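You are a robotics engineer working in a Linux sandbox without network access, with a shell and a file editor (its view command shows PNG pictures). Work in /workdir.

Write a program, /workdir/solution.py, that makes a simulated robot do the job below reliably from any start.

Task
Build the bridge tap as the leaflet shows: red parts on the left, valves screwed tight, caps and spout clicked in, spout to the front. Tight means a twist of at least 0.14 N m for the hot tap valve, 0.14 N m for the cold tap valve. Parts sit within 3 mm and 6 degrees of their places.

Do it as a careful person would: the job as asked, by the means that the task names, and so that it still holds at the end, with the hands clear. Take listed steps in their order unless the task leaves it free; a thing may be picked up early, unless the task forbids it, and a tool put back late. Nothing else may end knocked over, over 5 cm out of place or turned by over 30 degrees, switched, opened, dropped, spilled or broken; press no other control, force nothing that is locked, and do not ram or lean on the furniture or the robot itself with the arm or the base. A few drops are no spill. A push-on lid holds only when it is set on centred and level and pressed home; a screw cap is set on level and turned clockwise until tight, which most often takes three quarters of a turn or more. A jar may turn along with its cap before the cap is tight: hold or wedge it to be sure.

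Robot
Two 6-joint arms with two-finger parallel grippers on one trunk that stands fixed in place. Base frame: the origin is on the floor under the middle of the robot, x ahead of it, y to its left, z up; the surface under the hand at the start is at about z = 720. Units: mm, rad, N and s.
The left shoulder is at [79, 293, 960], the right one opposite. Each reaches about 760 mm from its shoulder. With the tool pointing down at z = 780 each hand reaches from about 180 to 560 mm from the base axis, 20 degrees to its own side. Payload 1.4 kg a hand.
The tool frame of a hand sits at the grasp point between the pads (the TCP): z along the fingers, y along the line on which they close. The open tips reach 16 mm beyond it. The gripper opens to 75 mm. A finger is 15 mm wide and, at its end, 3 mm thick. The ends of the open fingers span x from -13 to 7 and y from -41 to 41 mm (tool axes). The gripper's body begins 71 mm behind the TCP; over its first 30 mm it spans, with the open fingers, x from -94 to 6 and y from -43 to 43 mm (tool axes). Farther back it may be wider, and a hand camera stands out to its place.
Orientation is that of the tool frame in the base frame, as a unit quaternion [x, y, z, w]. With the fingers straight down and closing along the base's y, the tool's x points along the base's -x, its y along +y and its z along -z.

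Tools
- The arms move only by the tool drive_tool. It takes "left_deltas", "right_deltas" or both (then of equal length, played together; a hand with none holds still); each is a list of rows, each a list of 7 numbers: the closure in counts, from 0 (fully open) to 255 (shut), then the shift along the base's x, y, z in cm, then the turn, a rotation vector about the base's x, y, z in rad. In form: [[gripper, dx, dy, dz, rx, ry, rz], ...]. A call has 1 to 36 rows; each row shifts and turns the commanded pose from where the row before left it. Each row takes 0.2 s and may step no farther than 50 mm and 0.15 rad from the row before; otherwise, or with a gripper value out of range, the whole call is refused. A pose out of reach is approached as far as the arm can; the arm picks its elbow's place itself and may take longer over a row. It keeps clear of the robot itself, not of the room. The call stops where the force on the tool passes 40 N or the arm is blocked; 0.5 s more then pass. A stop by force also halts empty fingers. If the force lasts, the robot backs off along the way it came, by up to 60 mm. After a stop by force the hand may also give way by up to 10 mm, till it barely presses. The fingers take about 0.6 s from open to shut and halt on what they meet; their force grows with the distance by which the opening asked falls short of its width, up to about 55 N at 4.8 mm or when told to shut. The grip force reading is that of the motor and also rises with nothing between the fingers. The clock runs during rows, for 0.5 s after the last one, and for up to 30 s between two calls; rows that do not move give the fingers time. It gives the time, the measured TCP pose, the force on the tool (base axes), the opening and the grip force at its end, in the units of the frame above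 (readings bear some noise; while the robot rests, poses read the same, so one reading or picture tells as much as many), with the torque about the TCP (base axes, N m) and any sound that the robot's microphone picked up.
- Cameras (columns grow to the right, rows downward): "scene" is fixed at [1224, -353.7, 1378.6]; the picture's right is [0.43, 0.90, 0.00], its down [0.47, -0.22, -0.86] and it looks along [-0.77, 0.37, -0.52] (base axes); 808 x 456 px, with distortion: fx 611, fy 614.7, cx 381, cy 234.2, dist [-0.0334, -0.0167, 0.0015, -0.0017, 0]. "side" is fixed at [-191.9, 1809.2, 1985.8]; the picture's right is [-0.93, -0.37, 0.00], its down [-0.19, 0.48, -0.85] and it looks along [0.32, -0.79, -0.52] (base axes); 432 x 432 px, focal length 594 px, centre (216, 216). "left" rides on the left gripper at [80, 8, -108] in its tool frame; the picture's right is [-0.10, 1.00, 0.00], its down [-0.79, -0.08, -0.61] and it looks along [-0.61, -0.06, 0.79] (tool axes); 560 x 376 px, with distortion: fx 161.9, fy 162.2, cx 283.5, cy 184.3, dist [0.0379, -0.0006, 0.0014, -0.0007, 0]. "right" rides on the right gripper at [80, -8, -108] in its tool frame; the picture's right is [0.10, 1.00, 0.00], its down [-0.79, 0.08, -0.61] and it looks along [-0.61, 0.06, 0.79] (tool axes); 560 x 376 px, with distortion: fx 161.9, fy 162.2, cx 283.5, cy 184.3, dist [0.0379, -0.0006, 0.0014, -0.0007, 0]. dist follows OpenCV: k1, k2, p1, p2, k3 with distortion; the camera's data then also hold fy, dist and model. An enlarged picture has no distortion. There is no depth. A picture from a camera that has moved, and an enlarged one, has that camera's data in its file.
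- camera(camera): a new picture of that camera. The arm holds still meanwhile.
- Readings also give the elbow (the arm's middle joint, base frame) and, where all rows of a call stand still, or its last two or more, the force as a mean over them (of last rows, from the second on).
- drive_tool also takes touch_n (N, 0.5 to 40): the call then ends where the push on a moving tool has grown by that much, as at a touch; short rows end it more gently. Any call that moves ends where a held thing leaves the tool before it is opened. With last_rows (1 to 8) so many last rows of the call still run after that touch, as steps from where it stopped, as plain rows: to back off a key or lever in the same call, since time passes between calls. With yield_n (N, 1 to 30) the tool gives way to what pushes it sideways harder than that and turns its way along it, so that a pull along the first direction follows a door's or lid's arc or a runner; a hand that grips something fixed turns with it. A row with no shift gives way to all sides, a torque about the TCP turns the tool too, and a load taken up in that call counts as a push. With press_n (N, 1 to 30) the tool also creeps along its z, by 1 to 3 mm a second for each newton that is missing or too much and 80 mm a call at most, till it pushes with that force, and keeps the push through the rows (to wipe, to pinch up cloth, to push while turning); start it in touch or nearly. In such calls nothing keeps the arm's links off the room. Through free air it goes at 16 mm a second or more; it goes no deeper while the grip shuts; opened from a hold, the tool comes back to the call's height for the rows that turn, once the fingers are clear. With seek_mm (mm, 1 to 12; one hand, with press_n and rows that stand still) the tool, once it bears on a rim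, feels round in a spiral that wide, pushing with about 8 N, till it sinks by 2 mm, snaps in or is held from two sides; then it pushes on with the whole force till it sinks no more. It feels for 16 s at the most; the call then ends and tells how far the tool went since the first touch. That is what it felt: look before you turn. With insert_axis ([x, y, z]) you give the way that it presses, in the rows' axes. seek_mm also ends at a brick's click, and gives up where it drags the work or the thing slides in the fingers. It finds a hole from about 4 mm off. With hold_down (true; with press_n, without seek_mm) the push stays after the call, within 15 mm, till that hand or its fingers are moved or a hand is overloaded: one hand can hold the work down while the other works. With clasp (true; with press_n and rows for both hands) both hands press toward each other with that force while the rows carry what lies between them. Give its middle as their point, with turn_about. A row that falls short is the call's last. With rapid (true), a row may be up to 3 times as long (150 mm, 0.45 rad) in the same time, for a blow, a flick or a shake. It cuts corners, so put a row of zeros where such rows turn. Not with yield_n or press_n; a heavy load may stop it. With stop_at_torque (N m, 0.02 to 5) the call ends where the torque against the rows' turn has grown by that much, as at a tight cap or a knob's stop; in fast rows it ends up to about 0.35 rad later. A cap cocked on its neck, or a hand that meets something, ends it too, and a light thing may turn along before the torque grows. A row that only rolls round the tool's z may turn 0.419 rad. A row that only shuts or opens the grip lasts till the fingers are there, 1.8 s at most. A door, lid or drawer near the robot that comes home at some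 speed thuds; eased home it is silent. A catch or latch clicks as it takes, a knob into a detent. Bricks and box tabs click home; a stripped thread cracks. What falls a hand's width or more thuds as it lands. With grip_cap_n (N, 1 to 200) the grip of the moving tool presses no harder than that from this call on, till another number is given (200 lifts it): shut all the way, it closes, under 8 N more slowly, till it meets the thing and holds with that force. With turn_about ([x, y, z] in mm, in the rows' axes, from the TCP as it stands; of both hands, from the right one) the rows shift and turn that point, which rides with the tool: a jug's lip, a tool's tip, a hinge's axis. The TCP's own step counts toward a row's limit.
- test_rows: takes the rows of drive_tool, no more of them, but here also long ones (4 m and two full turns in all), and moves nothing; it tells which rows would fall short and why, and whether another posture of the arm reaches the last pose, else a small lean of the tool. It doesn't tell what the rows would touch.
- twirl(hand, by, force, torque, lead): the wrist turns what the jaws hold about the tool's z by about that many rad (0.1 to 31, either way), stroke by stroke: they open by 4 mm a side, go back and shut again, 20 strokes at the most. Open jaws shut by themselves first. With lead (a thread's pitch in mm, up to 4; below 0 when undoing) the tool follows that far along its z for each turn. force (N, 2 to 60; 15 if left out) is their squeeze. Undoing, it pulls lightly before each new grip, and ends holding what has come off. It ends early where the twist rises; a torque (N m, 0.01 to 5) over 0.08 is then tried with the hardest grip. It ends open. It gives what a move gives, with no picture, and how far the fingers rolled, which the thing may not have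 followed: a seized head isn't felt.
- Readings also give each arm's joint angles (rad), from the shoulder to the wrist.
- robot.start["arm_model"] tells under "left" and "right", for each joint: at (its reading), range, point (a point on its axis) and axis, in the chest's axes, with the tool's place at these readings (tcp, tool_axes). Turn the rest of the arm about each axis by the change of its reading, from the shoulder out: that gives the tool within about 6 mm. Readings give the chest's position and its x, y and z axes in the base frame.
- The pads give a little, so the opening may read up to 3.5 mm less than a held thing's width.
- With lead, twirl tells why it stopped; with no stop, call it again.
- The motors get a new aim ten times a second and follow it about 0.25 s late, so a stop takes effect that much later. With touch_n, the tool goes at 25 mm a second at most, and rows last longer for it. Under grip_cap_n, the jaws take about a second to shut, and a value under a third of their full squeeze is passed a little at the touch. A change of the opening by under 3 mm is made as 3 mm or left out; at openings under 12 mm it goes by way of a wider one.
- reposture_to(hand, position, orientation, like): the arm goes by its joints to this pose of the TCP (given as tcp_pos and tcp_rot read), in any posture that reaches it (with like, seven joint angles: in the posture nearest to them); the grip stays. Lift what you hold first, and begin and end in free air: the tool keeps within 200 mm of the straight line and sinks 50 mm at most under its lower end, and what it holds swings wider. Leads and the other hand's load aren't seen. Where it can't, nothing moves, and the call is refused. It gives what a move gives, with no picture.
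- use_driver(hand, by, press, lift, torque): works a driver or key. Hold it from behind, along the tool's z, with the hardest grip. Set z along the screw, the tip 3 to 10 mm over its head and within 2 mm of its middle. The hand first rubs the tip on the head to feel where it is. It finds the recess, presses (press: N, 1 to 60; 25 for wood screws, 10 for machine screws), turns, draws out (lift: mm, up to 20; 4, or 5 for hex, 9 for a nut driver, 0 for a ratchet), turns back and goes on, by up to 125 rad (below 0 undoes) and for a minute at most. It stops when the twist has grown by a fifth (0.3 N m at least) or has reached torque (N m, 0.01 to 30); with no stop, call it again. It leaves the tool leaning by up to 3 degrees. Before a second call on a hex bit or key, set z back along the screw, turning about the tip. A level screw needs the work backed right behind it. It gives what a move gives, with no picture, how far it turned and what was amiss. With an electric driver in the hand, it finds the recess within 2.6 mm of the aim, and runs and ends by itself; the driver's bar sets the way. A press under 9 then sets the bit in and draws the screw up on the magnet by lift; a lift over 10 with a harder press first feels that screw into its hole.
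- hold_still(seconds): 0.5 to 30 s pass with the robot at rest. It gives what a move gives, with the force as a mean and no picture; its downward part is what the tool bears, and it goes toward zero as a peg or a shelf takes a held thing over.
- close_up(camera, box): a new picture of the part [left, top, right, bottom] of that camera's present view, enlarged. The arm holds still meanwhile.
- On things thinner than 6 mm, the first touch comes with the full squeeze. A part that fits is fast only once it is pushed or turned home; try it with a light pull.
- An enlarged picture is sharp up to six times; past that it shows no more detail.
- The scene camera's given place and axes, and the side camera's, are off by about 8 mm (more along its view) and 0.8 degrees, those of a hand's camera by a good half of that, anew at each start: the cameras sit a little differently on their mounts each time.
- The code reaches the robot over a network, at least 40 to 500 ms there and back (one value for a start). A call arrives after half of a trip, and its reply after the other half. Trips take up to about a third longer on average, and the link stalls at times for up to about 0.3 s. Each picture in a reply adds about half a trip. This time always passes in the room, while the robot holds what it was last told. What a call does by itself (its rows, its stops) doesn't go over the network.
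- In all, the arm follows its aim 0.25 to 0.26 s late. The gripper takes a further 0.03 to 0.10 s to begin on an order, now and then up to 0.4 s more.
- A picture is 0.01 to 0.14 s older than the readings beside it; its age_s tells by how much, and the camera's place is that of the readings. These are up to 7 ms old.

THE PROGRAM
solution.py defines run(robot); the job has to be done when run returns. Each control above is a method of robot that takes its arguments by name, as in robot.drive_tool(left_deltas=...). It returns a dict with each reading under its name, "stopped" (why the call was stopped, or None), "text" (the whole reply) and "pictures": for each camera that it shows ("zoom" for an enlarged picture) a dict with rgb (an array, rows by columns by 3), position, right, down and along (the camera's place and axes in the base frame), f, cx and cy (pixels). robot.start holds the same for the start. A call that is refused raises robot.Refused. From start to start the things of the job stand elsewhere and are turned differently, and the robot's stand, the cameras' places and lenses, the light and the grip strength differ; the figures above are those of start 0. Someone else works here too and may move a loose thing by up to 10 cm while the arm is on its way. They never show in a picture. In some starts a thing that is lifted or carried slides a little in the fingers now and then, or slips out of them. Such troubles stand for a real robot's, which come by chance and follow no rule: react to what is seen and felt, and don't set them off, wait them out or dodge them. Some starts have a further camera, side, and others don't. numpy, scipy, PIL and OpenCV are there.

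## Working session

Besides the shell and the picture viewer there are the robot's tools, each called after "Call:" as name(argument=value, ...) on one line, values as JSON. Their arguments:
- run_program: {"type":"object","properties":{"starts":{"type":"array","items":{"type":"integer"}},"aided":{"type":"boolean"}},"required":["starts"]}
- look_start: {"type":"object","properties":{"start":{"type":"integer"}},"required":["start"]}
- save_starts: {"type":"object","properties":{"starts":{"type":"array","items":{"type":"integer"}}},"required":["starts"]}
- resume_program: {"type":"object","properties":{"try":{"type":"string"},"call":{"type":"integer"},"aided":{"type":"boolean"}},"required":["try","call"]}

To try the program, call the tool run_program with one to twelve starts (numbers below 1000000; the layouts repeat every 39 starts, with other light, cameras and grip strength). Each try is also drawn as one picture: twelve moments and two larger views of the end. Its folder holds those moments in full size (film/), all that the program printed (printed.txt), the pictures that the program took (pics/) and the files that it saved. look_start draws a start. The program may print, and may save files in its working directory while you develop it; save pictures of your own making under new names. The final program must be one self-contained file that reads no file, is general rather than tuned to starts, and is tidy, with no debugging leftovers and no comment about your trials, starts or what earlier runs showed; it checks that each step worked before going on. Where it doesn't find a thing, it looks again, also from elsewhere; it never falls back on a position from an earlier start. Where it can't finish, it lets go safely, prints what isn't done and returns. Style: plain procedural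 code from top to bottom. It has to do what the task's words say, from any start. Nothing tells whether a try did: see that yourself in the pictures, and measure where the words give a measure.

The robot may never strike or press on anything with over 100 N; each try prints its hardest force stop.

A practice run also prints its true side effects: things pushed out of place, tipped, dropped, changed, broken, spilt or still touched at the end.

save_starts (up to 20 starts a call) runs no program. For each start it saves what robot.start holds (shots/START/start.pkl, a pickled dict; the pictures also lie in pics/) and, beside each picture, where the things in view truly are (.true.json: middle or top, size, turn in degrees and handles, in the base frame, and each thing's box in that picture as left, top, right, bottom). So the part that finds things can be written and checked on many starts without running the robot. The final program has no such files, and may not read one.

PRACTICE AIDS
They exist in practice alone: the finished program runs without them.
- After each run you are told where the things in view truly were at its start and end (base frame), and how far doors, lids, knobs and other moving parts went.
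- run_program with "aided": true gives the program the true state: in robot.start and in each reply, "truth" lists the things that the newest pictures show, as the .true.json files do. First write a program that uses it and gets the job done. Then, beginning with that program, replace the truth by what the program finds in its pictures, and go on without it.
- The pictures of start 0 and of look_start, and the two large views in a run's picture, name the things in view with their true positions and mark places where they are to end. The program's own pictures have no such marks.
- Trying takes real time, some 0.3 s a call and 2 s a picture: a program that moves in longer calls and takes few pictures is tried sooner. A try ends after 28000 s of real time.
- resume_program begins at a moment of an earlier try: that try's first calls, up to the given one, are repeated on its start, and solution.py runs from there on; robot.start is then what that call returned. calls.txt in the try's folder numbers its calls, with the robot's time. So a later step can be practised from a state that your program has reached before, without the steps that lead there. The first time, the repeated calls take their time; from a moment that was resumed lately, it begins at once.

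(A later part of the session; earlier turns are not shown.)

```bash
cd /workdir/dev; cat p_hold.py p_start.py stub.py hooks.py fake.py; cat ../lay.py ../mont.py
```

```text
from p_plan import *

# ---------------------------------------------------------------- picking up

RISE = 50


def is_level(T):
    return abs(T[2, 2]) > .9988


def sight_part(arm, part, radius=10):
    """Looks at a loose part from where the hand is, and corrects its pose. Tells whether it is there."""
    kind, T = part['kind'], part['T']
    view = look(arm, apply(T, kind['skin']), radius + 4)
    tilt = .006 if is_level(T) else .08
    twists = [Z * a for a in (-.12, .12)] if kind['order'] else []
    screens = view['hand'] + surroundings(part)[len(FRAME) + len(BENCH):]
    T, share = seek(kind['solids'], T, [view], [5, 5, 4, tilt, tilt, .1], kind['middle'], screens, radius, twists)
    show(view, [(kind['solids'], T)], '%s %.2f %s' % (part['name'], share, apply(T, kind['middle']) - apply(part['T'], kind['middle'])))  # dev
    if share > .42:
        part['T'] = T
    return share > .42


def holding(arm):
    return abs(arm['gap'] - arm['width'] + 1) < 4.5


def pick(arm, part, goal, width):
    """Takes a part with the tool at about this pose, and lifts it. Tells whether the hand has it."""
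    grasp = inv(part['T']) @ goal
    arm['grip'] = int(255 * (1 - opening(width) / 75))
    travel(arm, shifted(goal, RISE * Z))
    if not sight_part(arm, part):
        return False
    goal = part['T'] @ grasp
    glide(arm, shifted(goal, 22 * Z))
    steer(arm, shifted(goal, 22 * Z), (2, 4, .025, .04))
    glide(arm, shifted(goal, Z), 6, learn=False)
    steer(arm, goal, (1.2, 1, .025, .04))
    held = inv(tool(arm)) @ part['T']
    set_gap(arm, 0)
    arm['width'] = width
    log('gripped', part['name'], arm['gap'], width)  # dev
    if holding(arm):
        arm['part'], arm['held'] = part, shifted(held, -Y * apply(held, apply(grasp, PAD))[1])
    else:
        set_gap(arm, opening(width))
    glide(arm, shifted(tool(arm), RISE * Z), 8, learn=False)
    if arm['part'] and not holding(arm):
        arm['part'] = None
    return arm['part'] is not None


def sight_held(arm, view, screens, doubt):
    """Corrects the pose of the part in the hand. Gives the share of its outline that was found."""
    kind, held = arm['part']['kind'], arm['held']
    back = inv(view['tool'])
    own, screens = dict(view, T=back @ view['T']), moved(view['hand'] + screens, back)
    pivot = apply(inv(held), PAD)
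    held, share, _ = fit(kind['solids'], held, [own], doubt, pivot, screens, 12)
    if share < .5:
        other, better = seek(kind['solids'], held, [own], [3, 1, 3, .03, .15, .03], pivot, screens, 12,
                             [Y * a for a in (-.45, -.3, -.15, .15, .3, .45)])
        if better > share + .06:
            held, share = other, better
    arm['held'] = held
    return share


def let_go(arm, way=Z, by=RISE):
    """Opens the fingers and draws the hand back."""
    part = arm['part']
    part['T'] = tool(arm) @ arm['held']
    set_gap(arm, opening(arm['width']))
    arm['part'] = None
    glide(arm, shifted(tool(arm), by * way), 8, learn=False)


# ---------------------------------------------------------------- putting in place

def seat_of(part):
    return (part['base']['T'] if part['base'] else WORLD['deck']) @ part['seat']


def nearest_like(kind, seat, T):
    """Of the poses that come to the same as the seat, the one nearest to T."""
    own = inv(seat) @ T
    angle = heading((rot(swing(own[:3, 2], Z)) @ own[:3, :3])[:, 0])
    return seat @ spin(angle - wrap(angle, 2 * np.pi / kind['order']) if kind['order'] in (1, 4) else angle)


def built():
    """The deck and all that is seated on it."""
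    return moved(DECK, WORLD['deck']) + [s for part in WORLD['parts'] if part['seated'] for s in placed(part)]


def sight_seat(arm, part, seat, doubt):
    """One picture of the held part and the work under it. Corrects the part's pose in the hand; gives the seat's."""
    kind = part['kind']
    near = kind['skin'][kind['skin'][:, 2] < 72]
    view = look(arm, np.r_[apply(tool(arm) @ arm['held'], near), apply(shifted(seat, -12 * Z), near)], 6)
    work = moved(built(), inv(seat_of(part)))
    loose = [s for other in WORLD['parts'] if not other['seated'] and other is not part for s in placed(other)]
    held = sight_held(arm, view, moved(work, seat), [1.5, .5, 1.5, .015, .03, .015])
    screens = view['hand'] + loose + moved(kind['solids'], view['tool'] @ arm['held'])
    T, share = seek(work, seat, [view], [doubt] * 3 + [.004] * 3, np.zeros(3), screens, 2 * doubt)
    show(dict(view, hand=view['hand']), [(work, T), (kind['solids'], view['tool'] @ arm['held'])], 'seat %.2f %s held %.2f %s' % (share, (T - seat)[:3, 3].round(1), held, arm['held'][:3, 3].round(1)))  # dev
    return T


def sinking(arm, point):
    """The way that a point of the tool goes, for each mm down, when the shoulder alone gives way."""
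    way = rates(arm, point)[:3, 1]
    return way / -way[2]


def line_up(arm, part, seat):
    """Brings the held part just over where it enters, guided by pictures. Gives the seat as last seen."""
    kind = part['kind']
    within = (.35, 2.2, .02, .005 if part['name'] == 'body' else .03 if kind['order'] in (1, 4) else .2)
    for attempt in range(6):
        seat = sight_seat(arm, part, seat, 1 if attempt else 4)
        now = tool(arm) @ arm['held']
        entry = shifted(nearest_like(kind, seat, now), kind['entry'] * seat[:3, 2])
        tip = apply(arm['held'], kind['tip'])
        way = sinking(arm, tip)
        off = apply(now, kind['tip']) - apply(entry, kind['tip'])
        aside = np.linalg.norm(off + way * off[2])
        log('line up', attempt, 'off', off + way * off[2], off[2], 'tilt', rotvec(entry[:3, :3] @ now[:3, :3].T) * 57.3)  # dev
        goal = shifted(entry, -4.5 * way) @ inv(arm['held'])
        if off[2] > 12:
            steer(arm, shifted(goal, (off[2] - 4.5) * Z), (1.2, 4, .02, within[3] * 2), tip)
            glide(arm, shifted(goal, Z), 6)
        steer(arm, goal, within, tip, way, 7)
        if aside < 1 and off[2] < 9:
            break
    return seat


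def height_over(arm, seat):
    return apply(inv(seat) @ tool(arm) @ arm['held'], np.zeros(3))[2]


def lean_on(arm, q, force, point):
    """Commands that hold joints q against a force (N) which a point of the tool puts on the work."""
    torque = rates(arm, point)[:3].T @ force
    return q + arm['slack'].mean(0) + torque / STIFFNESS + (arm['slack'][0] - arm['slack'][1]) / 2 * np.clip(torque / 150, -1, 1)


def enter(arm, part, seat):
    """Lowers the part into its seat's mouth by the shoulder alone. Tells whether it went in."""
    kind = part['kind']
    tip = apply(arm['held'], kind['tip'])
    rate = -rates(arm, tip)[2, 1]
    q = arm['q'].copy()
    for extra in (0, 1, 3, 6):
        left = height_over(arm, seat) - (kind['entry'] - 4.5)
        log('enter', left, apply(inv(seat) @ tool(arm), tip))  # dev
        if left < 1.5:
            return True
        q[1] = arm['q'][1]
        aim = q + arm['slack'].mean(0)
        aim[3] += .3 * (arm['slack'][0, 3] - arm['slack'][1, 3])
        aims = [aim + np.eye(6)[1] * (arm['slack'][0, 1] - arm['slack'][:, 1].mean() + (left + extra) / rate * t) for t in (.3, .6, 1, 1)]
        send(arm, aims)
    return height_over(arm, seat) < kind['entry'] - 3


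def lower(arm, part, seat, rest=0):
    """Takes the entered part down to rest (mm) over its seat. Gives how far over the seat it stays."""
    now = tool(arm) @ arm['held']
    goal = shifted(nearest_like(part['kind'], seat, now), rest * Z) @ inv(arm['held'])
    glide(arm, goal, 3.5, learn=False)
    for force in (2, 4):
        log('lower', height_over(arm, seat), (inv(seat) @ tool(arm) @ arm['held'])[:3, 3], arm['force'][:3])  # dev
        if height_over(arm, seat) < rest + .5:
            break
        send(arm, [lean_on(arm, joints(arm, goal), -force * Z, PAD)] * 3)
    log('lowered', height_over(arm, seat), (inv(seat) @ tool(arm) @ arm['held'])[:3, 3], arm['force'][:3])  # dev
    return height_over(arm, seat)


def insert(arm, part, goal, rest=0):
    """Carries the held part over its seat and lowers it in. goal is about where the tool ends."""
    kind = part['kind']
    travel(arm, shifted(goal, (kind['clear'] + 16) * Z))
    if not holding(arm):
        return False
    seat = line_up(arm, part, seat_of(part))
    if not enter(arm, part, seat):
        return False
    part['seen'] = seat
    return lower(arm, part, seat, rest) < rest + 2.5
from p_hold import *

# ---------------------------------------------------------------- the first looks

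def list_parts():
    """The parts in the leaflet's order, each with its seat on the deck or on the body."""
    def part(name, kind, base, y, z):
        return dict(name=name, kind=KINDS[kind], base=base, seat=pose([0, y, z]), T=None, seated=False)

    body = part('body', 'body', None, 0, 12)
    parts = [part('left flange', 'flange', None, 90, 0), part('right flange', 'flange', None, -90, 0), body]
    for kind, z in (('valve', 70), ('shroud', 70), ('handle', 94), ('cap', 110)):
        parts += [part('hot ' + kind, kind, body, 90, z), part('cold ' + kind, kind, body, -90, z)]
    return parts + [part('bush', 'bush', body, 0, 52), part('spout', 'spout', body, 0, 63.5)]


def deck_viewpoints(arm, count):
    """Tool poses, as unlike in their joints as can be, from which the whole deck shows under the fingers."""
    D, side = WORLD['deck'], np.sign(arm['hub'][1])
    corners = apply(D, [(x, y, 0) for x in (-55, 55) for y in (-140, 140)])
    found = []
    for x, y, z, turn, pitch, roll in itertools.product((-230, -150, -70, 0), (-40, 60, 150, 240), (150, 220),
                                                        (-.4, 0, .4), (0, .35, .7), (-.35, .35)):
        p = apply(D, [x, side * y, z])
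        T = tool_pose(p, (heading(D[:3, 3] - p + 100 * X) + heading(p - arm['hub'])) / 2 + turn, pitch) @ spin(roll)
        q, uv = joints(arm, T), pixels(arm, T @ arm['lens'], corners) / arm['size']
        if comfort(q) > -4 and (uv > .05).all() and (uv < [.95, .5]).all() and np.ptp(uv[:, 0]) > .2:
            found.append((q * [3, 2, 2, 1.5, 1, 1], T))
    spots = np.array([q for q, _ in found])
    chosen = [np.linalg.norm(spots - spots.mean(0), axis=1).argmin()]
    while len(chosen) < count:
        chosen.append(np.linalg.norm(spots[:, None] - spots[chosen], axis=2).min(1).argmax())
    for k in range(1, count):
        chosen[k:] = sorted(chosen[k:], key=lambda i: np.linalg.norm(spots[i] - spots[chosen[k - 1]]))
    return [found[k][1] for k in chosen]


def learn_arms():
    """Calibrates each arm and its camera on the deck."""
    for hand in ARMS:
        arm = take_turn(hand)
        for goal in deck_viewpoints(arm, 7):
            travel(arm, goal)
            if sight_deck(arm, 18 if arm['sightings'] else 45) and len(arm['sightings']) in (1, 2, 4):
                calibrate()
        calibrate()
from p_start import *
import hooks
def truth_pose(kind,t):
    c=np.array(t['centre'],float);yaw=np.radians(t['yaw'])
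    if kind=='spout': return pose(c+[59,107,0],rot([np.pi/2,0,0]))
    if kind=='valve': return pose(c-[0,0,14],rot([0,0,yaw+np.pi/2]))
    return pose(c-[0,0,t['size'][2]/2],rot([0,0,yaw+(np.pi/2 if kind=='body' else 0)]))
def survey_stub(truth):
    key={'flange':'deck flange','body':'bridge body','hot valve':'hot tap valve','cold valve':'cold tap valve','shroud':'valve shroud','handle':'cross handle','hot cap':'hot index cap','cold cap':'cold index cap','bush':'spout bush','spout':'swan neck spout'}
    dk=np.array([t['centre'] for t in truth if 'oak' in t['name']][0])-[0,0,2];left=sorted(truth,key=lambda t:-t['centre'][1])
    for p in WORLD['parts']:
        kind=p['name'].split()[-1];n=key.get(p['name'],key.get(kind));t=[t for t in left if t['name']==n][0];left.remove(t)
        p['T']=WORLD['deck']@pose(-dk)@truth_pose(kind,t)
    P={p['name']:p for p in WORLD['parts']}
    WORLD['rests']=moved([box(-20,20,-50,50,-22,0,False)],pose((P['hot valve']['T']+P['cold valve']['T'])[:3,3]/2))+moved([box(-16,16,-22,-10,50,60,False),box(-145,20,-22,-10,138,148,False)],P['spout']['T'])
import numpy as np, os, pickle, cv2, time
S=dict(calls=0,n=0,file=None,t=0,quiet=False)
np.set_printoptions(precision=2,suppress=True,linewidth=200)
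def log(*a):
    if S['quiet']: return
    s='[%d %.0f] '%(S['calls'],S['t'])+' '.join(('%.2f'%x if isinstance(x,(float,np.floating)) else str(x)) for x in a)
    if S['file']: S['file'].write(s+'\n');S['file'].flush()
    else: print(s)
def show(view,items,label):
    S['n']+=1;log('#%d'%S['n'],label)
    if not S['file']: return
    import dbg
    os.makedirs('v',exist_ok=True)
    im=np.ascontiguousarray(dbg.draw(view,items,view.get('hand',()) if 'fingers' not in label else (),gap=7)[::-1,::-1])
    for c,w in(((0,0,0),3),((255,255,255),1)): cv2.putText(im,'%d %s'%(S['n'],label),(3,14),0,.45,c,w)
    cv2.imwrite('v/%03d.jpg'%S['n'],im[:,:,::-1],[1,88])
    keep={k:v for k,v in view.items() if k in('T','f','c','q','tool','gap')}
    pickle.dump((dict(keep,png=cv2.imencode('.png',view['rgb'].astype(np.uint8))[1]),[T for _,T in items],label),open('v/%03d.pkl'%S['n'],'wb'))
def mark(tag):
    import p_arm,p_parts
    log('MARK',tag,'cpu %.0f'%time.process_time())
    if not S['file']: return
    os.makedirs('m',exist_ok=True)
    W={k:v for k,v in p_arm.WORLD.items() if k not in('robot','reply','views')}
    class P(pickle.Pickler):
        def persistent_id(s,o):
            for k,v in p_parts.KINDS.items():
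                if o is v: return k
    with open('m/%04d.pkl'%S['calls'],'wb') as f: P(f).dump((W,p_arm.ARMS,S['n'],tag))
def restore(path,robot=None):
    import p_arm,p_parts
    class U(pickle.Unpickler):
        def persistent_load(s,k): return p_parts.KINDS[k]
    W,A,S['n'],tag=U(open(path,'rb')).load()
    p_arm.WORLD.update(W,robot=robot);p_arm.ARMS.update(A);S['calls']=int(os.path.basename(path)[:4])
class Proxy:
    def __init__(s,robot): s.r=robot;s.start=robot.start;s.Refused=robot.Refused;S['file']=open('log.txt','w');S['truth']=robot.start.get('truth')
    def __getattr__(s,k):
        f=getattr(s.r,k)
        def call(**o):
            r=f(**o);S['calls']+=1;S['t']=r.get('time_s',S['t'])
            if 'truth' in r and r['truth']: S['truth']=r['truth']
            extra=[l for l in r['text'].split('\n') if not l.startswith(('left','right','chest','time','stops so far'))]
            if k!='close_up' and (extra or r.get('stopped')): log('REPLY',extra,[x for x in r if 'sound' in x])
            return r
        return call
"""kinematic stand-in for the robot, to catch crashes"""
import sys,os,pickle,numpy as np,runpy
sys.path.insert(0,'/workdir');sys.path.insert(0,'/workdir/dev')
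import lay
from p_arm import *
class Fake:
    class Refused(Exception): pass
    def __init__(s,n):
        os.chdir('/workdir');s.start=pickle.load(open('shots/%d/start.pkl'%n,'rb'));s.start['truth']=lay.truth(n);s.t=0;s.gap=dict(left=75,right=75)
        s.T={h:pose(s.start[h+'_tcp_pos'],Rotation.from_quat(s.start[h+'_tcp_rot']).as_matrix()) for h in s.gap}
        s.q={h:inverse(s.arm(h),s.T[h]) for h in s.gap}
        os.makedirs('/tmp/fake',exist_ok=True);os.chdir('/tmp/fake')
    def arm(s,h): return dict(hub=np.array([60,300 if h=='left' else -300,960.]))
    def drive_tool(s,**o):
        for h in s.gap:
            for r in o.get(h+'_deltas',[]):
                s.T[h]=pose(s.T[h][:3,3]+np.array(r[1:4])*10,rot(r[4:])@s.T[h][:3,:3]);s.t+=.2
                c=inverse(s.arm(h),s.T[h])+[0,0,.008,0,0,0];s.q[h]=np.clip(s.q[h],c-FRICTION,c+FRICTION)
                s.gap[h]=75*(1-r[0]/255) if r[0]<255 else (s.gap[h]-17 if s.was[h]<255 else s.gap[h]);s.was[h]=r[0]
        s.t+=.8;r=dict(text='',stopped=None,time_s=s.t)
        for h in s.gap:
            q=s.q[h]*SIGNS[h]+ZERO;r[h+'_joint angles']=np.insert(q,2,0);r[h+'_tcp_pos']=forward(s.arm(h),s.q[h])[0][:3,3];r[h+'_finger_gap']=s.gap[h];r[h+'_contact_force']=[0,0,0];r[h+'_torque']=[0,0,0]
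        return r
    was=dict(left=0,right=0)
    def close_up(s,camera,box):
        p=dict(s.start['pictures'][camera]);k=560/(box[2]-box[0]);p.update(f=p['f']*k,cx=(p['cx']-box[0])*k,cy=(p['cy']-box[1])*k,rgb=p['rgb']*0+100);s.t+=.3
        return dict(text='',stopped=None,time_s=s.t,pictures=dict(zoom=p))
if __name__=='__main__':
    import p_fit,p_see,p_hold
    ff=lambda solids,T,views,*a,**k:(p_fit.fit(solids,T,views,*a,**k)[0],.7,np.zeros(6))
    p_see.fit=p_hold.fit=ff
    p_see.slide=lambda *a,**k:[]
    runpy.run_path('/workdir/solution.py')['run'](Fake(int(sys.argv[1])))
import json,pickle,numpy as np
def truth(s):
    T={}
    for c in ['scene','left','right','side']:
        try: d=json.load(open(f'shots/{s}/pics/000_{c}.true.json'))
        except: continue
        for t in d['things']: T[(t['name'],tuple(t['centre']))]=t
    return [T[k] for k in sorted(T)]
if __name__=='__main__':
  for s in range(39):
    T=truth(s); d=pickle.load(open(f'shots/{s}/start.pkl','rb'))
    g=lambda n:[t for t in T if t['name']==n]
    f=lambda t:'(%d,%d,%d%s)'%(*t['centre'],(' T%d'%t['tilt']) if t['tilt'] else '')
    b=(g('bridge body')+[T[0]])[0]
    print(s,len(T),'deck',*map(f,g('oak tap deck')),'body',f(b),b['yaw'],'fl',*map(f,g('deck flange')),'sh',*map(f,g('valve shroud')),'h',*map(f,g('cross handle')),'bush',*map(f,g('spout bush')),'cap',*map(f,g('hot index cap')+g('cold index cap')), 'side' in d['pictures'])
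import sys
from PIL import Image
# usage: mont.py out cols [rot] [scale=x] files...
a=sys.argv[1:]; out=a.pop(0); cols=int(a.pop(0)); rot=False; sc=1
if a[0]=='rot': rot=True; a.pop(0)
if a[0].startswith('scale='): sc=float(a.pop(0)[6:])
ims=[Image.open(f).convert('RGB') for f in a]
if rot: ims=[i.rotate(180) for i in ims]
if sc!=1: ims=[i.resize((int(i.width*sc),int(i.height*sc)),Image.LANCZOS) for i in ims]
w=max(i.width for i in ims);h=max(i.height for i in ims)
W=Image.new('RGB',(w*cols,h*((len(ims)+cols-1)//cols)))
from PIL import ImageDraw
for k,i in enumerate(ims):
    W.paste(i,((k%cols)*w,(k//cols)*h))
    ImageDraw.Draw(W).text(((k%cols)*w+2,(k//cols)*h+2),a[k].split('/')[-1][:-4],fill=(0,255,255))
W.save(out)
```

Call:
run_program(starts=[3,4], aided=true)

```text
start 3: the program ran to its end; ended at 445 s after 196 calls; force stops 0; side effects: none; picture: runs/016_start3/film.png
truly, at the start (base frame, mm): deck flange middle [341.0, 222.0, 726.0], turned -173.0 degrees; deck flange middle [437.0, 407.0, 744.0], turned -14.0 degrees; bridge body middle [452.0, -29.0, 777.0], turned -88.0 degrees; valve shroud middle [342.0, -139.0, 732.0], turned 80.0 degrees; cross handle middle [329.0, 51.0, 728.0], turned 11.0 degrees; valve shroud middle [574.0, -197.0, 750.0], turned 28.0 degrees; cross handle middle [395.0, -310.0, 746.0], turned 99.0 degrees; spout bush middle [322.0, 131.0, 737.0], turned 31.0 degrees; hot tap valve middle [655.0, -185.0, 774.0], turned -90.0 degrees; hot index cap middle [420.0, -185.0, 744.0], turned -90.0 degrees; cold tap valve middle [655.0, -250.0, 774.0], turned -90.0 degrees; cold index cap middle [431.0, -229.0, 744.0], turned -73.0 degrees; swan neck spout middle [611.0, 287.0, 760.0], turned 110.0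 degrees; oak tap deck middle [560.0, 10.0, 770.0], turned -90.0 degrees; tap kit board middle [540.0, 10.0, 740.0], turned -90.0 degrees
truly, at the end (base frame, mm): deck flange middle [560.0, -80.0, 774.0], turned -160.0 degrees; deck flange middle [561.0, 101.0, 774.0], turned -55.0 degrees; bridge body middle [731.0, 24.0, 749.0], turned -86.0 degrees; valve shroud middle [342.0, -139.0, 732.0], turned 80.0 degrees; cross handle middle [329.0, 51.0, 728.0], turned 11.0 degrees; valve shroud middle [574.0, -197.0, 750.0], turned 28.0 degrees; cross handle middle [395.0, -310.0, 746.0], turned 99.0 degrees; spout bush middle [322.0, 131.0, 737.0], turned 31.0 degrees; hot tap valve middle [656.0, -184.0, 774.0], turned -91.0 degrees; hot index cap middle [420.0, -185.0, 744.0], turned -90.0 degrees; cold tap valve middle [655.0, -250.0, 774.0], turned -90.0 degrees; cold index cap middle [431.0, -229.0, 744.0], turned -73.0 degrees; swan neck spout middle [611.0, 287.0, 760.0], turned 113.0 degrees; oak tap deck middle [561.0, 10.0, 770.0], turned -90.0 degrees; tap kit board middle [540.0, 10.0, 740.0], turned -90.0 degrees; blue t-shirt middle [745.0, -497.0, 752.0], its own corners (two of the hem, then the upper outer ends) [[750.0, -576.0, 721.0], [741.0, -504.0, 721.0], [844.0, -448.0, 721.0], [669.0, -552.0, 721.0]], the middle of its top edge [768.0, -413.0, 725.0], 20% lying open

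start 4: the program ran to its end; ended at 510 s after 253 calls; force stops 0; side effects: none; picture: runs/016_start4/film.png
truly, at the start (base frame, mm): deck flange middle [481.0, 218.0, 744.0], turned -115.0 degrees; deck flange middle [332.0, 313.0, 726.0], turned 52.0 degrees; bridge body middle [428.0, -25.0, 777.0], turned -114.0 degrees; valve shroud middle [575.0, -185.0, 750.0], turned -90.0 degrees; cross handle middle [342.0, -200.0, 728.0], turned 74.0 degrees; valve shroud middle [575.0, -255.0, 750.0], turned -90.0 degrees; cross handle middle [496.0, -333.0, 746.0], turned 1.0 degrees; spout bush middle [353.0, 148.0, 737.0], turned 41.0 degrees; hot tap valve middle [655.0, -185.0, 774.0], turned -90.0 degrees; hot index cap middle [420.0, -185.0, 744.0], turned -90.0 degrees; cold tap valve middle [655.0, -250.0, 774.0], turned -90.0 degrees; cold index cap middle [419.0, -259.0, 744.0], turned 36.0 degrees; swan neck spout middle [611.0, 287.0, 760.0], turned 110.0 degrees; oak tap deck middle [560.0, 10.0, 770.0], turned -90.0 degrees; tap kit board middle [540.0, 10.0, 740.0], turned -90.0 degrees
truly, at the end (base frame, mm): deck flange middle [606.0, -106.0, 774.0], turned 90.0 degrees; deck flange middle [560.0, 100.0, 774.0], turned 29.0 degrees; bridge body middle [560.0, 9.0, 818.0], turned -90.0 degrees; valve shroud middle [575.0, -185.0, 750.0], turned -90.0 degrees; cross handle middle [342.0, -200.0, 728.0], turned 74.0 degrees; valve shroud middle [575.0, -255.0, 750.0], turned -90.0 degrees; cross handle middle [496.0, -333.0, 746.0], turned 1.0 degrees; spout bush middle [353.0, 148.0, 737.0], turned 41.0 degrees; hot tap valve middle [560.0, 99.0, 870.0], turned -25.0 degrees; hot index cap middle [420.0, -185.0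, 744.0], turned -90.0 degrees; cold tap valve middle [560.0, -81.0, 868.0], turned -94.0 degrees; cold index cap middle [419.0, -259.0, 744.0], turned 36.0 degrees; swan neck spout middle [611.0, 287.0, 760.0], turned 112.0 degrees; oak tap deck middle [560.0, 10.0, 770.0], turned -90.0 degrees; tap kit board middle [540.0, 10.0, 740.0], turned -90.0 degrees; bridge tap leaflet middle [855.0, 143.0, 853.0], turned -92.0 degrees
```

```bash
cd /workdir/runs; cat 016_start3/log.txt | cut -c1-220
```

```text
[0 0] travel left [270. 470. 988.] rows 31 spare 5.00
[2 8] #1 fingers 0.85 [-9.   6.8 13. ]
[2 8] travel right [ 270. -470.  988.] rows 25 spare 5.00
[4 14] #2 fingers 0.75 [1.6 2.4 2.3]
[4 14] travel left [410.  70. 918.] rows 32 spare 5.00
[6 22] #3 deck 0.58 [21.3 -7.6  8.2]
[6 22] calibrated [1, 0] rms 0.20 deck [558.45   9.78 747.26   0.01]
[6 22] travel left [330. -30. 918.] rows 14 spare 5.00
[8 27] #4 deck 0.48 [-1.6  1.2  6.1]
[8 27] calibrated [2, 0] rms 0.37 deck [544.09   6.68 751.04  -0.02]
[8 27] travel left [330.  70. 918.] rows 12 spare 5.00
[10 31] #5 deck 0.54 [7.8 1.  6.6]
[10 31] travel left [330. 250. 918.] rows 17 spare 5.00
[12 36] #6 deck 0.49 [-0.6  6.8 -1.6]
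[12 36] calibrated [4, 0] rms 0.78 deck [538.96   6.9  770.55  -0.  ]
[12 36] travel left [490. 250. 918.] rows 20 spare 5.00
[14 42] #7 deck 0.48 [-0.7  0.9 -1.4]
[14 42] travel left [560. 250. 988.] rows 29 spare 5.00
[16 49] #8 deck 0.62 [ 3.6 -0.9  4.8]
[16 49] travel left [410. -30. 988.] rows 22 spare 5.00
[18 55] #9 deck 0.61 [ 0.5  1.1 -1.2]
[18 55] calibrated [7, 0] rms 1.22 deck [541.32   3.53 774.9   -0.01]
[18 55] travel left [270.  470.  994.9] rows 36 spare 5.00
[20 65] travel right [390.82 -55.2  924.9 ] rows 32 spare 5.00
[22 73] #10 deck 0.59 [17.7  8.4 -8.3]
[22 73] calibrated [7, 1] rms 1.20 deck [548.11  14.69 773.61   0.01]
[22 73] travel right [311.67  45.47 924.9 ] rows 13 spare 5.00
[24 78] #11 deck 0.56 [ 1.6  1.6 -0.7]
[24 78] calibrated [7, 2] rms 1.17 deck [546.83  12.25 773.64   0.01]
[24 78] travel right [310.83 -54.52 924.9 ] rows 12 spare 5.00
[26 83] #12 deck 0.44 [ 1.2 -3.  -3.3]
[26 83] travel right [ 309.3  -234.52  924.9 ] rows 17 spare 5.00
[28 88] #13 deck 0.49 [  0.3  -1.1 -10.5]
[28 88] travel right [ 469.3  -235.87  924.9 ] rows 19 spare 5.00
[30 93] #14 deck 0.50 [ 1.2  0.  -4.4]
[30 93] calibrated [7, 4] rms 1.21 deck [549.75  17.18 770.65   0.02]
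[30 93] travel right [ 539.29 -236.46  994.9 ] rows 25 spare 5.00
[32 101] #15 deck 0.70 [-4.2 -0.9 -0.3]
[32 101] travel right [311.67  45.47 994.9 ] rows 22 spare 5.00
[34 107] #16 deck 0.58 [ 0.5 -2.1 -0.4]
[34 107] calibrated [7, 6] rms 1.22 deck [549.9   19.69 769.66   0.02]
[34 107] MARK left flange cpu 8
[34 107] plan left flange 5.99 left 9 6.00 5.99
[34 107] travel right [ 270.   -470.    989.66] rows 41 spare 5.00
[36 118] travel left [416.05 413.25 809.28] rows 13 spare 5.00
[38 122] #17 left flange 0.84 [ 1.25  0.03 -2.26]
[39 124] steer 0 [-0.24  0.42 -0.3  -0.03  0.06  0.05]
[41 128] steer 1 [-0.19 -0.24 -0.22 -0.09 -0.19 -0.01]
[42 130] gripped left flange 53.00 54
[43 133] travel left [545.17 111.34 839.28] rows 24 spare 2.00
[45 139] #18 seat 0.56 [-0.9  1.1 -2. ] held 0.71 [ 4.6 -0.1 20.6]
[45 139] line up 0 off [-6.33 -0.81  0.  ] 18.37 tilt [ 0.33  0.39 -0.  ]
[47 142] steer 2 [-0.49 -0.25 -0.44  0.1   0.22 -0.02]
[55 155] steer 7 [-0.26 -3.17  0.18 -0.34  0.02 -0.21]
[56 155] #19 seat 0.54 [-1.2 -1.2  0.7] held 0.72 [ 4.7 -0.2 20.7]
[56 155] line up 1 off [1.07 2.15 0.  ] 3.32 tilt [-0.52  0.01  0.  ]
[57 156] steer 1 [-0.84 -0.38  0.55  0.01 -0.22  0.03]
[58 156] #20 seat 0.58 [-0.1  0.1  0.9] held 0.73 [ 4.7 -0.2 20.6]
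[58 156] line up 2 off [ 0.32 -0.21  0.  ] 2.45 tilt [-0.32  0.14  0.  ]
[64 166] steer 6 [-0.85  0.29  0.62 -0.16  0.07 -0.15]
[64 166] enter 7.65 [ 1.14 -0.49 37.15]
[65 167] enter 0.40 [-0.53  0.63 29.9 ]
[66 170] lower 1.48 [ 1.83 -1.2   1.48] [-0.4 -0.3 -1.3]
[67 172] lower -2.88 [ 1.13 -1.35 -2.88] [0.5 0.4 2. ]
[67 172] lowered -2.88 [ 1.13 -1.35 -2.88] [0.5 0.4 2. ]
[67 172] inserted True
[67 172] MARK in left flange cpu 8
[70 176] #21 left flange 0.74 [-0.79 -1.4  -2.52]
[70 176] MARK right flange cpu 8
[70 176] plan right flange 5.67 right 11 5.63 5.79
[70 176] travel left [270.   470.   989.66] rows 27 spare 5.00
[71 183] travel right [322.58 224.09 790.1 ] rows 46 spare 5.00
[74 194] #22 right flange 0.73 [ 0.71 -1.33  0.96]
[75 196] steer 0 [ 0.    0.73  0.32  0.04 -0.19  0.14]
[79 203] steer 3 [ 0.28  0.72  0.07  0.12 -0.23 -0.12]
[80 205] gripped right flange 53.00 54
[81 207] travel right [547.82 -74.24 838.1 ] rows 25 spare 1.93
[83 214] #23 seat 0.47 [-1.9  0.5 -3.6] held 0.64 [ 6.4  0.  18.4]
[83 214] line up 0 off [-5.15 -4.07  0.  ] 13.14 tilt [ 0.34  0.03 -0.  ]
[86 219] steer 3 [-0.96  0.25 -0.51 -0.3   0.47  0.1 ]
[88 222] steer 1 [ 0.25  0.78  0.88  0.22 -0.34  0.01]
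[89 222] #24 seat 0.49 [ 0.6 -0.9 -0.2] held 0.64 [ 6.3  0.  18.4]
[89 222] line up 1 off [-0.73  1.13  0.  ] 2.75 tilt [ 1.08 -0.46 -0.01]
[93 229] steer 4 [-0.72 -0.59  0.38  0.08 -0.04 -0.24]
[94 229] #25 seat 0.52 [-0.4 -0.9  0.4] held 0.63 [ 6.4  0.1 18.3]
[94 229] line up 2 off [0.53 1.13 0.  ] 3.31 tilt [0.19 0.11 0.  ]
[101 239] steer 7 [ 1.91 -0.07  0.44 -0.38 -0.   -0.17]
[102 239] #26 seat 0.53 [ 0.1 -1.2  0.2] held 0.62 [ 6.4  0.1 18.3]
[102 239] line up 3 off [-0.89  1.28  0.  ] 3.32 tilt [-0.45  0.19  0.01]
[105 244] steer 3 [ 0.45 -0.57  0.54 -0.33  0.26 -0.02]
[106 244] #27 seat 0.53 [-0.3  0.4 -0. ] held 0.62 [ 6.4  0.  18.3]
[106 244] line up 4 off [ 0.06 -0.3   0.  ] 3.34 tilt [-0.46  0.41  0.02]
[106 244] steer 0 [-0.18  0.85  0.53 -0.4   0.36  0.  ]
[106 244] enter 7.85 [ 0.97  0.14 37.35]
[107 246] enter 2.01 [-0.4  -0.28 31.51]
[108 247] enter 1.80 [-0.5  0.1 31.3]
[109 249] enter 0.47 [-0.42  0.68 29.97]
[110 252] lower 0.98 [0.95 0.91 0.98] [-0.3 -0.6 -0.5]
[111 253] lower -2.23 [-0.25  0.05 -2.23] [1.9 0.3 2.9]
[111 253] lowered -2.23 [-0.25  0.05 -2.23] [1.9 0.3 2.9]
[111 253] inserted True
[111 253] MARK in right flange cpu 10
[114 257] #28 right flange 0.63 [-0.93 -0.92 -4.26]
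[114 257] MARK body cpu 10
[114 257] plan body 5.98 right 386 5.98 5.99
[114 257] travel right [436.68 -25.27 858.14] rows 21 spare 5.00
[116 263] #29 body 0.57 [-1.29  0.64 -2.62]
[117 266] steer 0 [-0.06 -0.4  -0.12 -0.08  0.15 -0.01]
[121 272] steer 3 [-0.2  -0.29 -0.81  0.02  0.09  0.15]
[122 273] gripped body 33.90 35
[123 276] travel right [543.79  16.   888.14] rows 19 spare 1.92
[125 281] #30 seat 0.35 [ 0.1  0.7 -1.5] held 0.24 [48.7  2.2 51.2]
[125 281] line up 0 off [-24.57  -8.63   0.  ] -21.36 tilt [ 1.56 -8.64  0.29]
[132 299] steer 7 [65.51 24.02 11.32  1.76 -5.87  3.08]
[133 299] #31 seat 0.42 [ 0.9 -1.6 -0.2] held 0.24 [48.4  2.3 51.6]
[133 299] line up 1 off [-23.76  -6.43   0.  ] -20.34 tilt [ 1.96 -6.49  0.55]
[140 315] steer 7 [64.09 32.7  10.24  2.65 -4.47 -0.55]
[141 315] #32 seat 0.37 [ 1.6 -1.3  0.8] held 0.26 [48.2  3.4 52. ]
[141 315] line up 2 off [-23.82  -8.8    0.  ] -18.99 tilt [ 2.94 -6.98 -0.27]
[148 331] steer 7 [ 3.35 50.63  4.14  2.6  -0.75  5.02]
[149 331] #33 seat 0.37 [-2.8  5.4 -1.6] held 0.52 [46.8  0.3 54.7]
[149 331] line up 3 off [  5.37 -24.63   0.  ] -3.27 tilt [2.11 7.4  1.53]
[152 340] REPLY ['stopped in row 7 (right hand): the arm was blocked; the commanded pose is now the measured one'] []
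[153 342] REPLY ['stopped in row 9 (right hand): the arm was blocked; the commanded pose is now the measured one'] []
[154 346] REPLY ['stopped in row 12 (right hand): the arm was blocked; the commanded pose is now the measured one'] []
[155 349] REPLY ['stopped in row 10 (right hand): the arm was blocked; the commanded pose is now the measured one'] []
[156 353] REPLY ['stopped in row 12 (right hand): the arm was blocked; the commanded pose is now the measured one'] []
[156 353] steer 7 [71.65 43.16 11.68  4.17 -5.02 -3.63]
[157 353] #34 seat 0.40 [ 0.8 -3.6  0.5] held 0.54 [51.   0.1 50.4]
[157 353] line up 4 off [-29.79 -14.39   0.  ] -20.94 tilt [ 7.21 -9.8  -3.2 ]
[158 357] REPLY ['stopped in row 15 (right hand): the arm was blocked; the commanded pose is now the measured one'] []
[159 361] REPLY ['stopped in row 13 (right hand): the arm was blocked; the commanded pose is now the measured one'] []
[160 365] REPLY ['stopped in row 13 (right hand): the arm was blocked; the commanded pose is now the measured one'] []
[161 369] REPLY ['stopped in row 13 (right hand): the arm was blocked; the commanded pose is now the measured one'] []
[162 372] REPLY ['stopped in row 13 (right hand): the arm was blocked; the commanded pose is now the measured one'] []
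[163 376] REPLY ['stopped in row 13 (right hand): the arm was blocked; the commanded pose is now the measured one'] []
[164 379] steer 7 [-18.82   2.94   0.55   0.27   1.52  -6.39]
[165 379] #35 seat 0.48 [0.8 1.5 1.2] held 0.54 [62.5  0.1 32.6]
[165 379] line up 5 off [-12.31 -13.41   0.  ] 3.87 tilt [  8.63 -13.54  -6.6 ]
[172 396] steer 7 [ 2.63 13.91  1.32  1.18 -1.04  6.72]
[172 396] enter 6.16 [-0.58 -4.6  23.66]
[173 397] enter 4.66 [-1.14 -4.53 22.16]
[174 399] enter 4.55 [-0.74 -4.8  22.05]
[175 400] enter 4.35 [-0.88 -4.52 21.85]
[176 402] inserted False
[176 402] MARK in body cpu 13
[179 406] #36 body 0.00 [0. 0. 0.]
[179 406] MARK hot valve cpu 13
[179 406] plan hot valve 5.71 right 13 5.86 5.65
[179 406] travel right [ 641.47 -173.6   829.14] rows 13 spare 2.00
[181 410] #37 hot valve 0.54 [ 0.32  4.   -6.79]
[187 425] steer 5 [-7.55 -2.51 -5.15 -0.73  2.78  0.47]
[193 440] steer 5 [ -8.16  -2.7  -13.03  -0.34   1.48   0.13]
[194 441] gripped hot valve 7.00 23.10
[196 444] MARK end cpu 13
```

View /workdir/runs/016_start3/film.png

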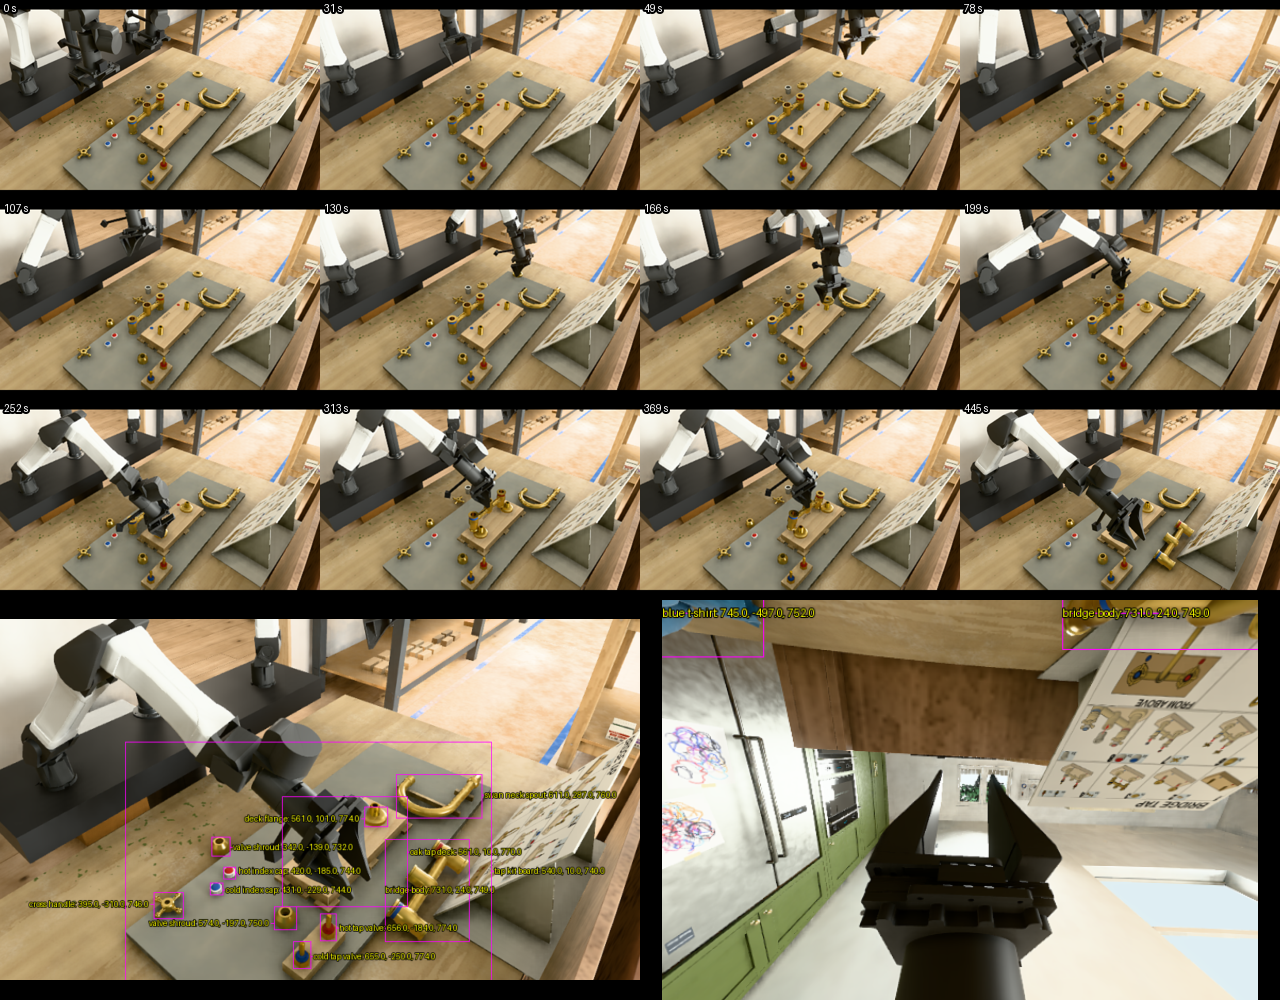

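```bash
cd /workdir/runs/016_start3; python3 ../../mont.py /tmp/m.png 3 v/017.jpg v/018.jpg v/020.jpg v/029.jpg v/030.jpg v/033.jpg v/034.jpg v/035.jpg v/037.jpg; cd ..; sed -n '/MARK left/,$p' 016_start4/log.txt | cut -c1-200
```

```text
[34 99] MARK left flange cpu 7
[34 99] plan left flange 5.99 left 9 6.00 5.99
[34 99] travel right [ 270.   -470.    986.13] rows 36 spare 5.00
[36 110] travel left [325.77 311.9  787.74] rows 17 spare 5.00
[38 114] #17 left flange 0.83 [-0.05  0.9   0.35]
[40 118] steer 1 [ 0.39  0.11  0.35  0.04 -0.09  0.08]
[41 121] steer 0 [ 0.36 -0.11 -0.6  -0.15 -0.08 -0.08]
[42 122] gripped left flange 51.10 54
[43 125] travel left [551.5   97.69 835.74] rows 37 spare 2.00
[46 135] #18 seat 0.74 [-0.4  1.3 -0.1] held 0.77 [ 4.4 -0.  20.9]
[46 135] line up 0 off [-2.07 -1.13  0.  ] 18.36 tilt [ 0.3   1.31 -0.  ]
[48 138] steer 2 [-0.27  0.93 -0.32  0.25  0.57  0.  ]
[53 146] steer 4 [-0.57  0.82  0.82  0.13 -0.01  0.09]
[54 146] #19 seat 0.75 [-0.1  0.4  0.7] held 0.79 [ 4.6 -0.1 20.8]
[54 146] line up 1 off [ 0.05 -0.69  0.  ] 2.10 tilt [ 0.13 -0.31 -0.  ]
[57 151] steer 3 [-0.18  0.63  0.53 -0.11 -0.14 -0.04]
[57 151] enter 7.83 [ 0.98 -0.6  37.33]
[58 153] enter 1.33 [-0.87  0.95 30.83]
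[59 156] lower -0.97 [ 1.22 -0.38 -0.97] [-1.3  0.3 -0.8]
[59 156] lowered -0.97 [ 1.22 -0.38 -0.97] [-1.3  0.3 -0.8]
[59 156] inserted True
[59 156] MARK in left flange cpu 7
[62 160] #20 left flange 0.80 [ 0.3   1.1  -1.92]
[62 160] MARK right flange cpu 8
[62 160] plan right flange 4.69 left 12 6.00 4.26
[62 160] travel left [470.88 216.81 803.79] rows 33 spare 5.00
[64 169] #21 right flange 0.74 [ 0.86 -0.52 -0.75]
[65 171] steer 0 [ 0.   -0.38 -0.21 -0.06  0.08 -0.01]
[71 181] steer 5 [ 1.25 -0.27 -0.4  -0.32 -0.24 -0.15]
[72 183] gripped right flange 51.30 54
[73 186] travel left [551.25 -77.06 833.79] rows 38 spare 2.00
[76 196] #22 seat 0.74 [ 0.5 -0.4  0.9] held 0.61 [ 7.8  0.3 17.4]
[76 196] line up 0 off [-4.68  1.2   0.  ] 15.04 tilt [-0.39  0.31 -0.  ]
[77 198] steer 1 [ 0.82 -0.13 -0.02 -0.36 -0.16 -0.07]
[85 211] steer 7 [ 0.6   3.17 -1.22  0.84  0.19  0.16]
[86 211] #23 seat 0.78 [0.9 1.  0. ] held 0.60 [ 7.8  0.3 17.4]
[86 211] line up 1 off [-1.14 -2.1   0.  ] 7.09 tilt [ 0.93  0.26 -0.01]
[93 221] steer 7 [ 1.71 -2.21  1.38 -0.62 -0.38 -0.06]
[94 221] #24 seat 0.75 [-0.7 -0.9  0.4] held 0.62 [ 7.7  0.1 17.7]
[94 221] line up 2 off [0.1  1.24 0.  ] 0.91 tilt [-0.86 -0.77  0.02]
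[101 233] steer 7 [-3.33  0.76 -1.64  0.33  0.33  0.15]
[102 233] #25 seat 0.78 [-0.2  0.1 -0.7] held 0.61 [ 7.8  0.3 17.3]
[102 233] line up 3 off [1.49 0.16 0.  ] 9.04 tilt [ 0.68  0.7  -0.01]
[109 244] steer 7 [-3.39  1.8  -0.85 -0.09  0.31  0.03]
[110 244] #26 seat 0.82 [ 0.2 -0.2 -0.2] held 0.59 [ 7.7  0.3 17.3]
[110 244] line up 4 off [ 0.81 -0.46  0.  ] 6.64 tilt [ 0.06  0.3  -0.  ]
[117 255] steer 7 [-8.72  5.16 -2.98  0.53  0.78  0.22]
[117 255] enter 15.54 [ 5.42 -3.35 45.04]
[118 257] enter 3.99 [ 5.7  -5.19 33.49]
[119 258] enter 3.48 [ 6.72 -5.39 32.98]
[120 260] enter 3.01 [ 6.21 -6.24 32.51]
[121 261] inserted False
[121 261] MARK in right flange cpu 9
[123 262] #27 right flange 0.10 [ 0.61  0.54 -2.38]
[123 262] MARK body cpu 9
[123 262] plan body 5.88 left 358 5.86 5.96
[123 262] travel left [418.27 -22.3  856.27] rows 28 spare 5.00
[125 270] #28 body 0.67 [ 0.4  -1.93  0.84]
[126 273] steer 0 [-0.22 -0.34 -0.38  0.09  0.08 -0.03]
[132 282] steer 5 [-0.62  1.56 -0.99  0.56  0.23  0.09]
[133 284] gripped body 33.60 35
[134 287] travel left [549.11   9.56 886.27] rows 17 spare 1.92
[136 292] #29 seat 0.57 [ 1.3 -0.7  2.5] held 0.59 [39.4  0.3 59.7]
[136 292] line up 0 off [-21.35  14.71   0.  ] -20.94 tilt [-2.7  -4.68 -0.84]
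[143 307] steer 7 [ 47.75 -26.69  11.06  -2.31  -3.96  -0.21]
[144 307] #30 seat 0.61 [0.9 0.1 0.4] held 0.61 [40.1  0.4 59.2]
[144 307] line up 1 off [-18.26   9.69   0.  ] -20.18 tilt [-3.2  -5.46  0.04]
[151 323] steer 7 [ 23.2  -14.28   6.14  -1.44  -2.11   0.66]
[152 323] #31 seat 0.50 [ 0.3 -0.2 -0.2] held 0.23 [47.  -0.3 57. ]
[152 323] line up 2 off [-14.37   8.1    0.  ] -10.80 tilt [-3.93 -7.23  2.39]
[159 338] steer 7 [16.35  0.96 -0.35 -0.26 -0.52  1.18]
[160 338] #32 seat 0.45 [-0.2 -0.5 -0.8] held 0.58 [55.8  0.5 43.9]
[160 338] line up 3 off [-19.52   8.85   0.  ] 10.00 tilt [ -6.98 -11.83   3.77]
[167 355] steer 7 [ 7.39  0.26 -0.49 -0.14 -0.85 -0.06]
[168 355] #33 seat 0.39 [1.5 1.3 0.4] held 0.25 [61.8  0.7 48.4]
[168 355] line up 4 off [-1.86 -2.48  0.  ] -2.43 tilt [-1.9  -3.24  2.23]
[172 362] steer 4 [-0.2   0.54  0.22 -0.16 -0.38  0.17]
[173 362] #34 seat 0.45 [ 0.9 -0.3  0.7] held 0.62 [64.5  0.1 41.7]
[173 362] line up 5 off [-7.66  2.34  0.  ] 4.66 tilt [ 0.59 -1.36  8.47]
[180 376] steer 7 [-4.96 -1.3  -0.74  0.26  0.63 -0.68]
[180 376] enter 10.57 [ 3.27 -0.48 28.07]
[181 377] enter 1.26 [-5.54  2.75 18.76]
[182 380] lower 16.08 [ 8.92 -3.64 16.08] [-1.1  1.6 -3.1]
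[183 382] lower -0.61 [-3.1   1.23 -0.61] [ 1.5 -0.6 -0.2]
[183 382] lowered -0.61 [-3.1   1.23 -0.61] [ 1.5 -0.6 -0.2]
[183 382] inserted True
[183 382] MARK in body cpu 12
[186 386] #35 body 0.00 [0. 0. 0.]
[186 386] MARK hot valve cpu 12
[186 386] plan hot valve 5.73 right 13 5.82 5.70
[186 386] travel left [270.   470.   986.13] rows 32 spare 5.00
[187 394] travel right [ 639.51 -189.19  825.61] rows 25 spare 2.00
[189 400] #36 hot valve 0.50 [-0.25 -0.21 -3.01]
[190 403] steer 0 [-0.15  0.2   0.39 -0.01 -0.13  0.  ]
[195 411] steer 4 [ 0.49  0.07 -0.95 -0.15 -0.33 -0.17]
[196 412] gripped hot valve 25.80 23.10
[197 415] travel right [551.18  90.62 901.61] rows 19 spare 1.87
[199 421] #37 seat 0.59 [ 2.3 -1.5 -0.1] held 0.48 [ 9.5  0.1 19.1]
[199 421] line up 0 off [-6.91  4.08  0.  ] 9.49 tilt [ 1.19 -0.34 -0.01]
[206 433] steer 7 [-1.18 -2.69 -0.11 -0.49  0.26 -0.35]
[207 433] #38 seat 0.62 [-0.6  1.4 -0.1] held 0.41 [ 9.4  0.1 19.1]
[207 433] line up 1 off [ 1.01 -0.42  0.  ] 4.91 tilt [-0.35  0.16  0.  ]
[213 443] steer 6 [-0.96 -0.17 -0.52 -0.57  0.21 -0.08]
[214 443] #39 seat 0.62 [ 0.8 -0.7 -0.1] held 0.43 [ 9.3  0.1 19.2]
[214 443] line up 2 off [-0.5   0.87  0.  ] 5.78 tilt [-0.57  0.1   0.  ]
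[217 448] steer 3 [ 0.38 -0.71 -0.38 -0.29  0.09  0.02]
[218 448] #40 seat 0.62 [-0.3  0.4  0.1] held 0.42 [ 9.4  0.1 19.2]
[218 448] line up 3 off [ 0.25 -0.32  0.  ] 5.23 tilt [-0.2   0.16  0.  ]
[219 450] steer 1 [-0.7   0.36 -0.42 -0.19  0.17 -0.  ]
[219 450] enter 9.92 [1.04 0.51 5.42]
[220 451] enter 0.86 [-0.65 -0.53 -3.64]
[221 454] lower 6.46 [0.69 0.23 6.46] [ 2.2  1.2 -0.1]
[221 454] lowered 6.46 [0.69 0.23 6.46] [ 2.2  1.2 -0.1]
[221 454] inserted True
[221 454] MARK in hot valve cpu 13
[224 458] #41 hot valve 0.46 [ 2.3  -2.16  6.5 ]
[224 458] MARK cold valve cpu 13
[224 458] plan cold valve 5.74 right 10 5.87 5.69
[224 458] travel right [ 641.43 -254.22  827.92] rows 20 spare 1.98
[226 464] #42 cold valve 0.60 [-0.5   0.53 -2.  ]
[227 466] steer 0 [ 0.41 -0.56  0.46 -0.18  0.06 -0.09]
[232 475] steer 4 [-0.2  -0.02  0.85 -0.06  0.02  0.03]
[233 476] gripped cold valve 25.80 23.10
[234 479] travel right [548.33 -83.18 903.92] rows 19 spare 1.94
[236 484] #43 seat 0.64 [ 1.5 -1.8 -1.7] held 0.49 [ 7.  -0.1 18.9]
[236 484] line up 0 off [-6.21  1.9   0.  ] 3.88 tilt [ 0.48 -1.52 -0.01]
[243 495] steer 7 [ 2.94 -0.48  0.08  0.2  -0.17  0.37]
[244 495] #44 seat 0.64 [-0.2  0.8 -1.1] held 0.49 [ 6.8 -0.  19.5]
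[244 495] line up 1 off [-0.53 -0.69  0.  ] 5.09 tilt [ 0.14 -0.42 -0.  ]
[248 502] steer 4 [-0.19  0.59 -0.44 -0.   -0.3  -0.03]
[248 502] enter 9.97 [1.1  0.34 5.47]
[249 504] enter -2.03 [-1.08 -0.48 -6.52]
[250 506] lower 5.66 [-0.33 -0.29  5.66] [1.9 1.1 1.8]
[250 506] lowered 5.66 [-0.33 -0.29  5.66] [1.9 1.1 1.8]
[250 506] inserted True
[250 506] MARK in cold valve cpu 14
[253 510] #45 cold valve 0.54 [ 0.69 -1.73  4.19]
[253 510] MARK end cpu 14
```

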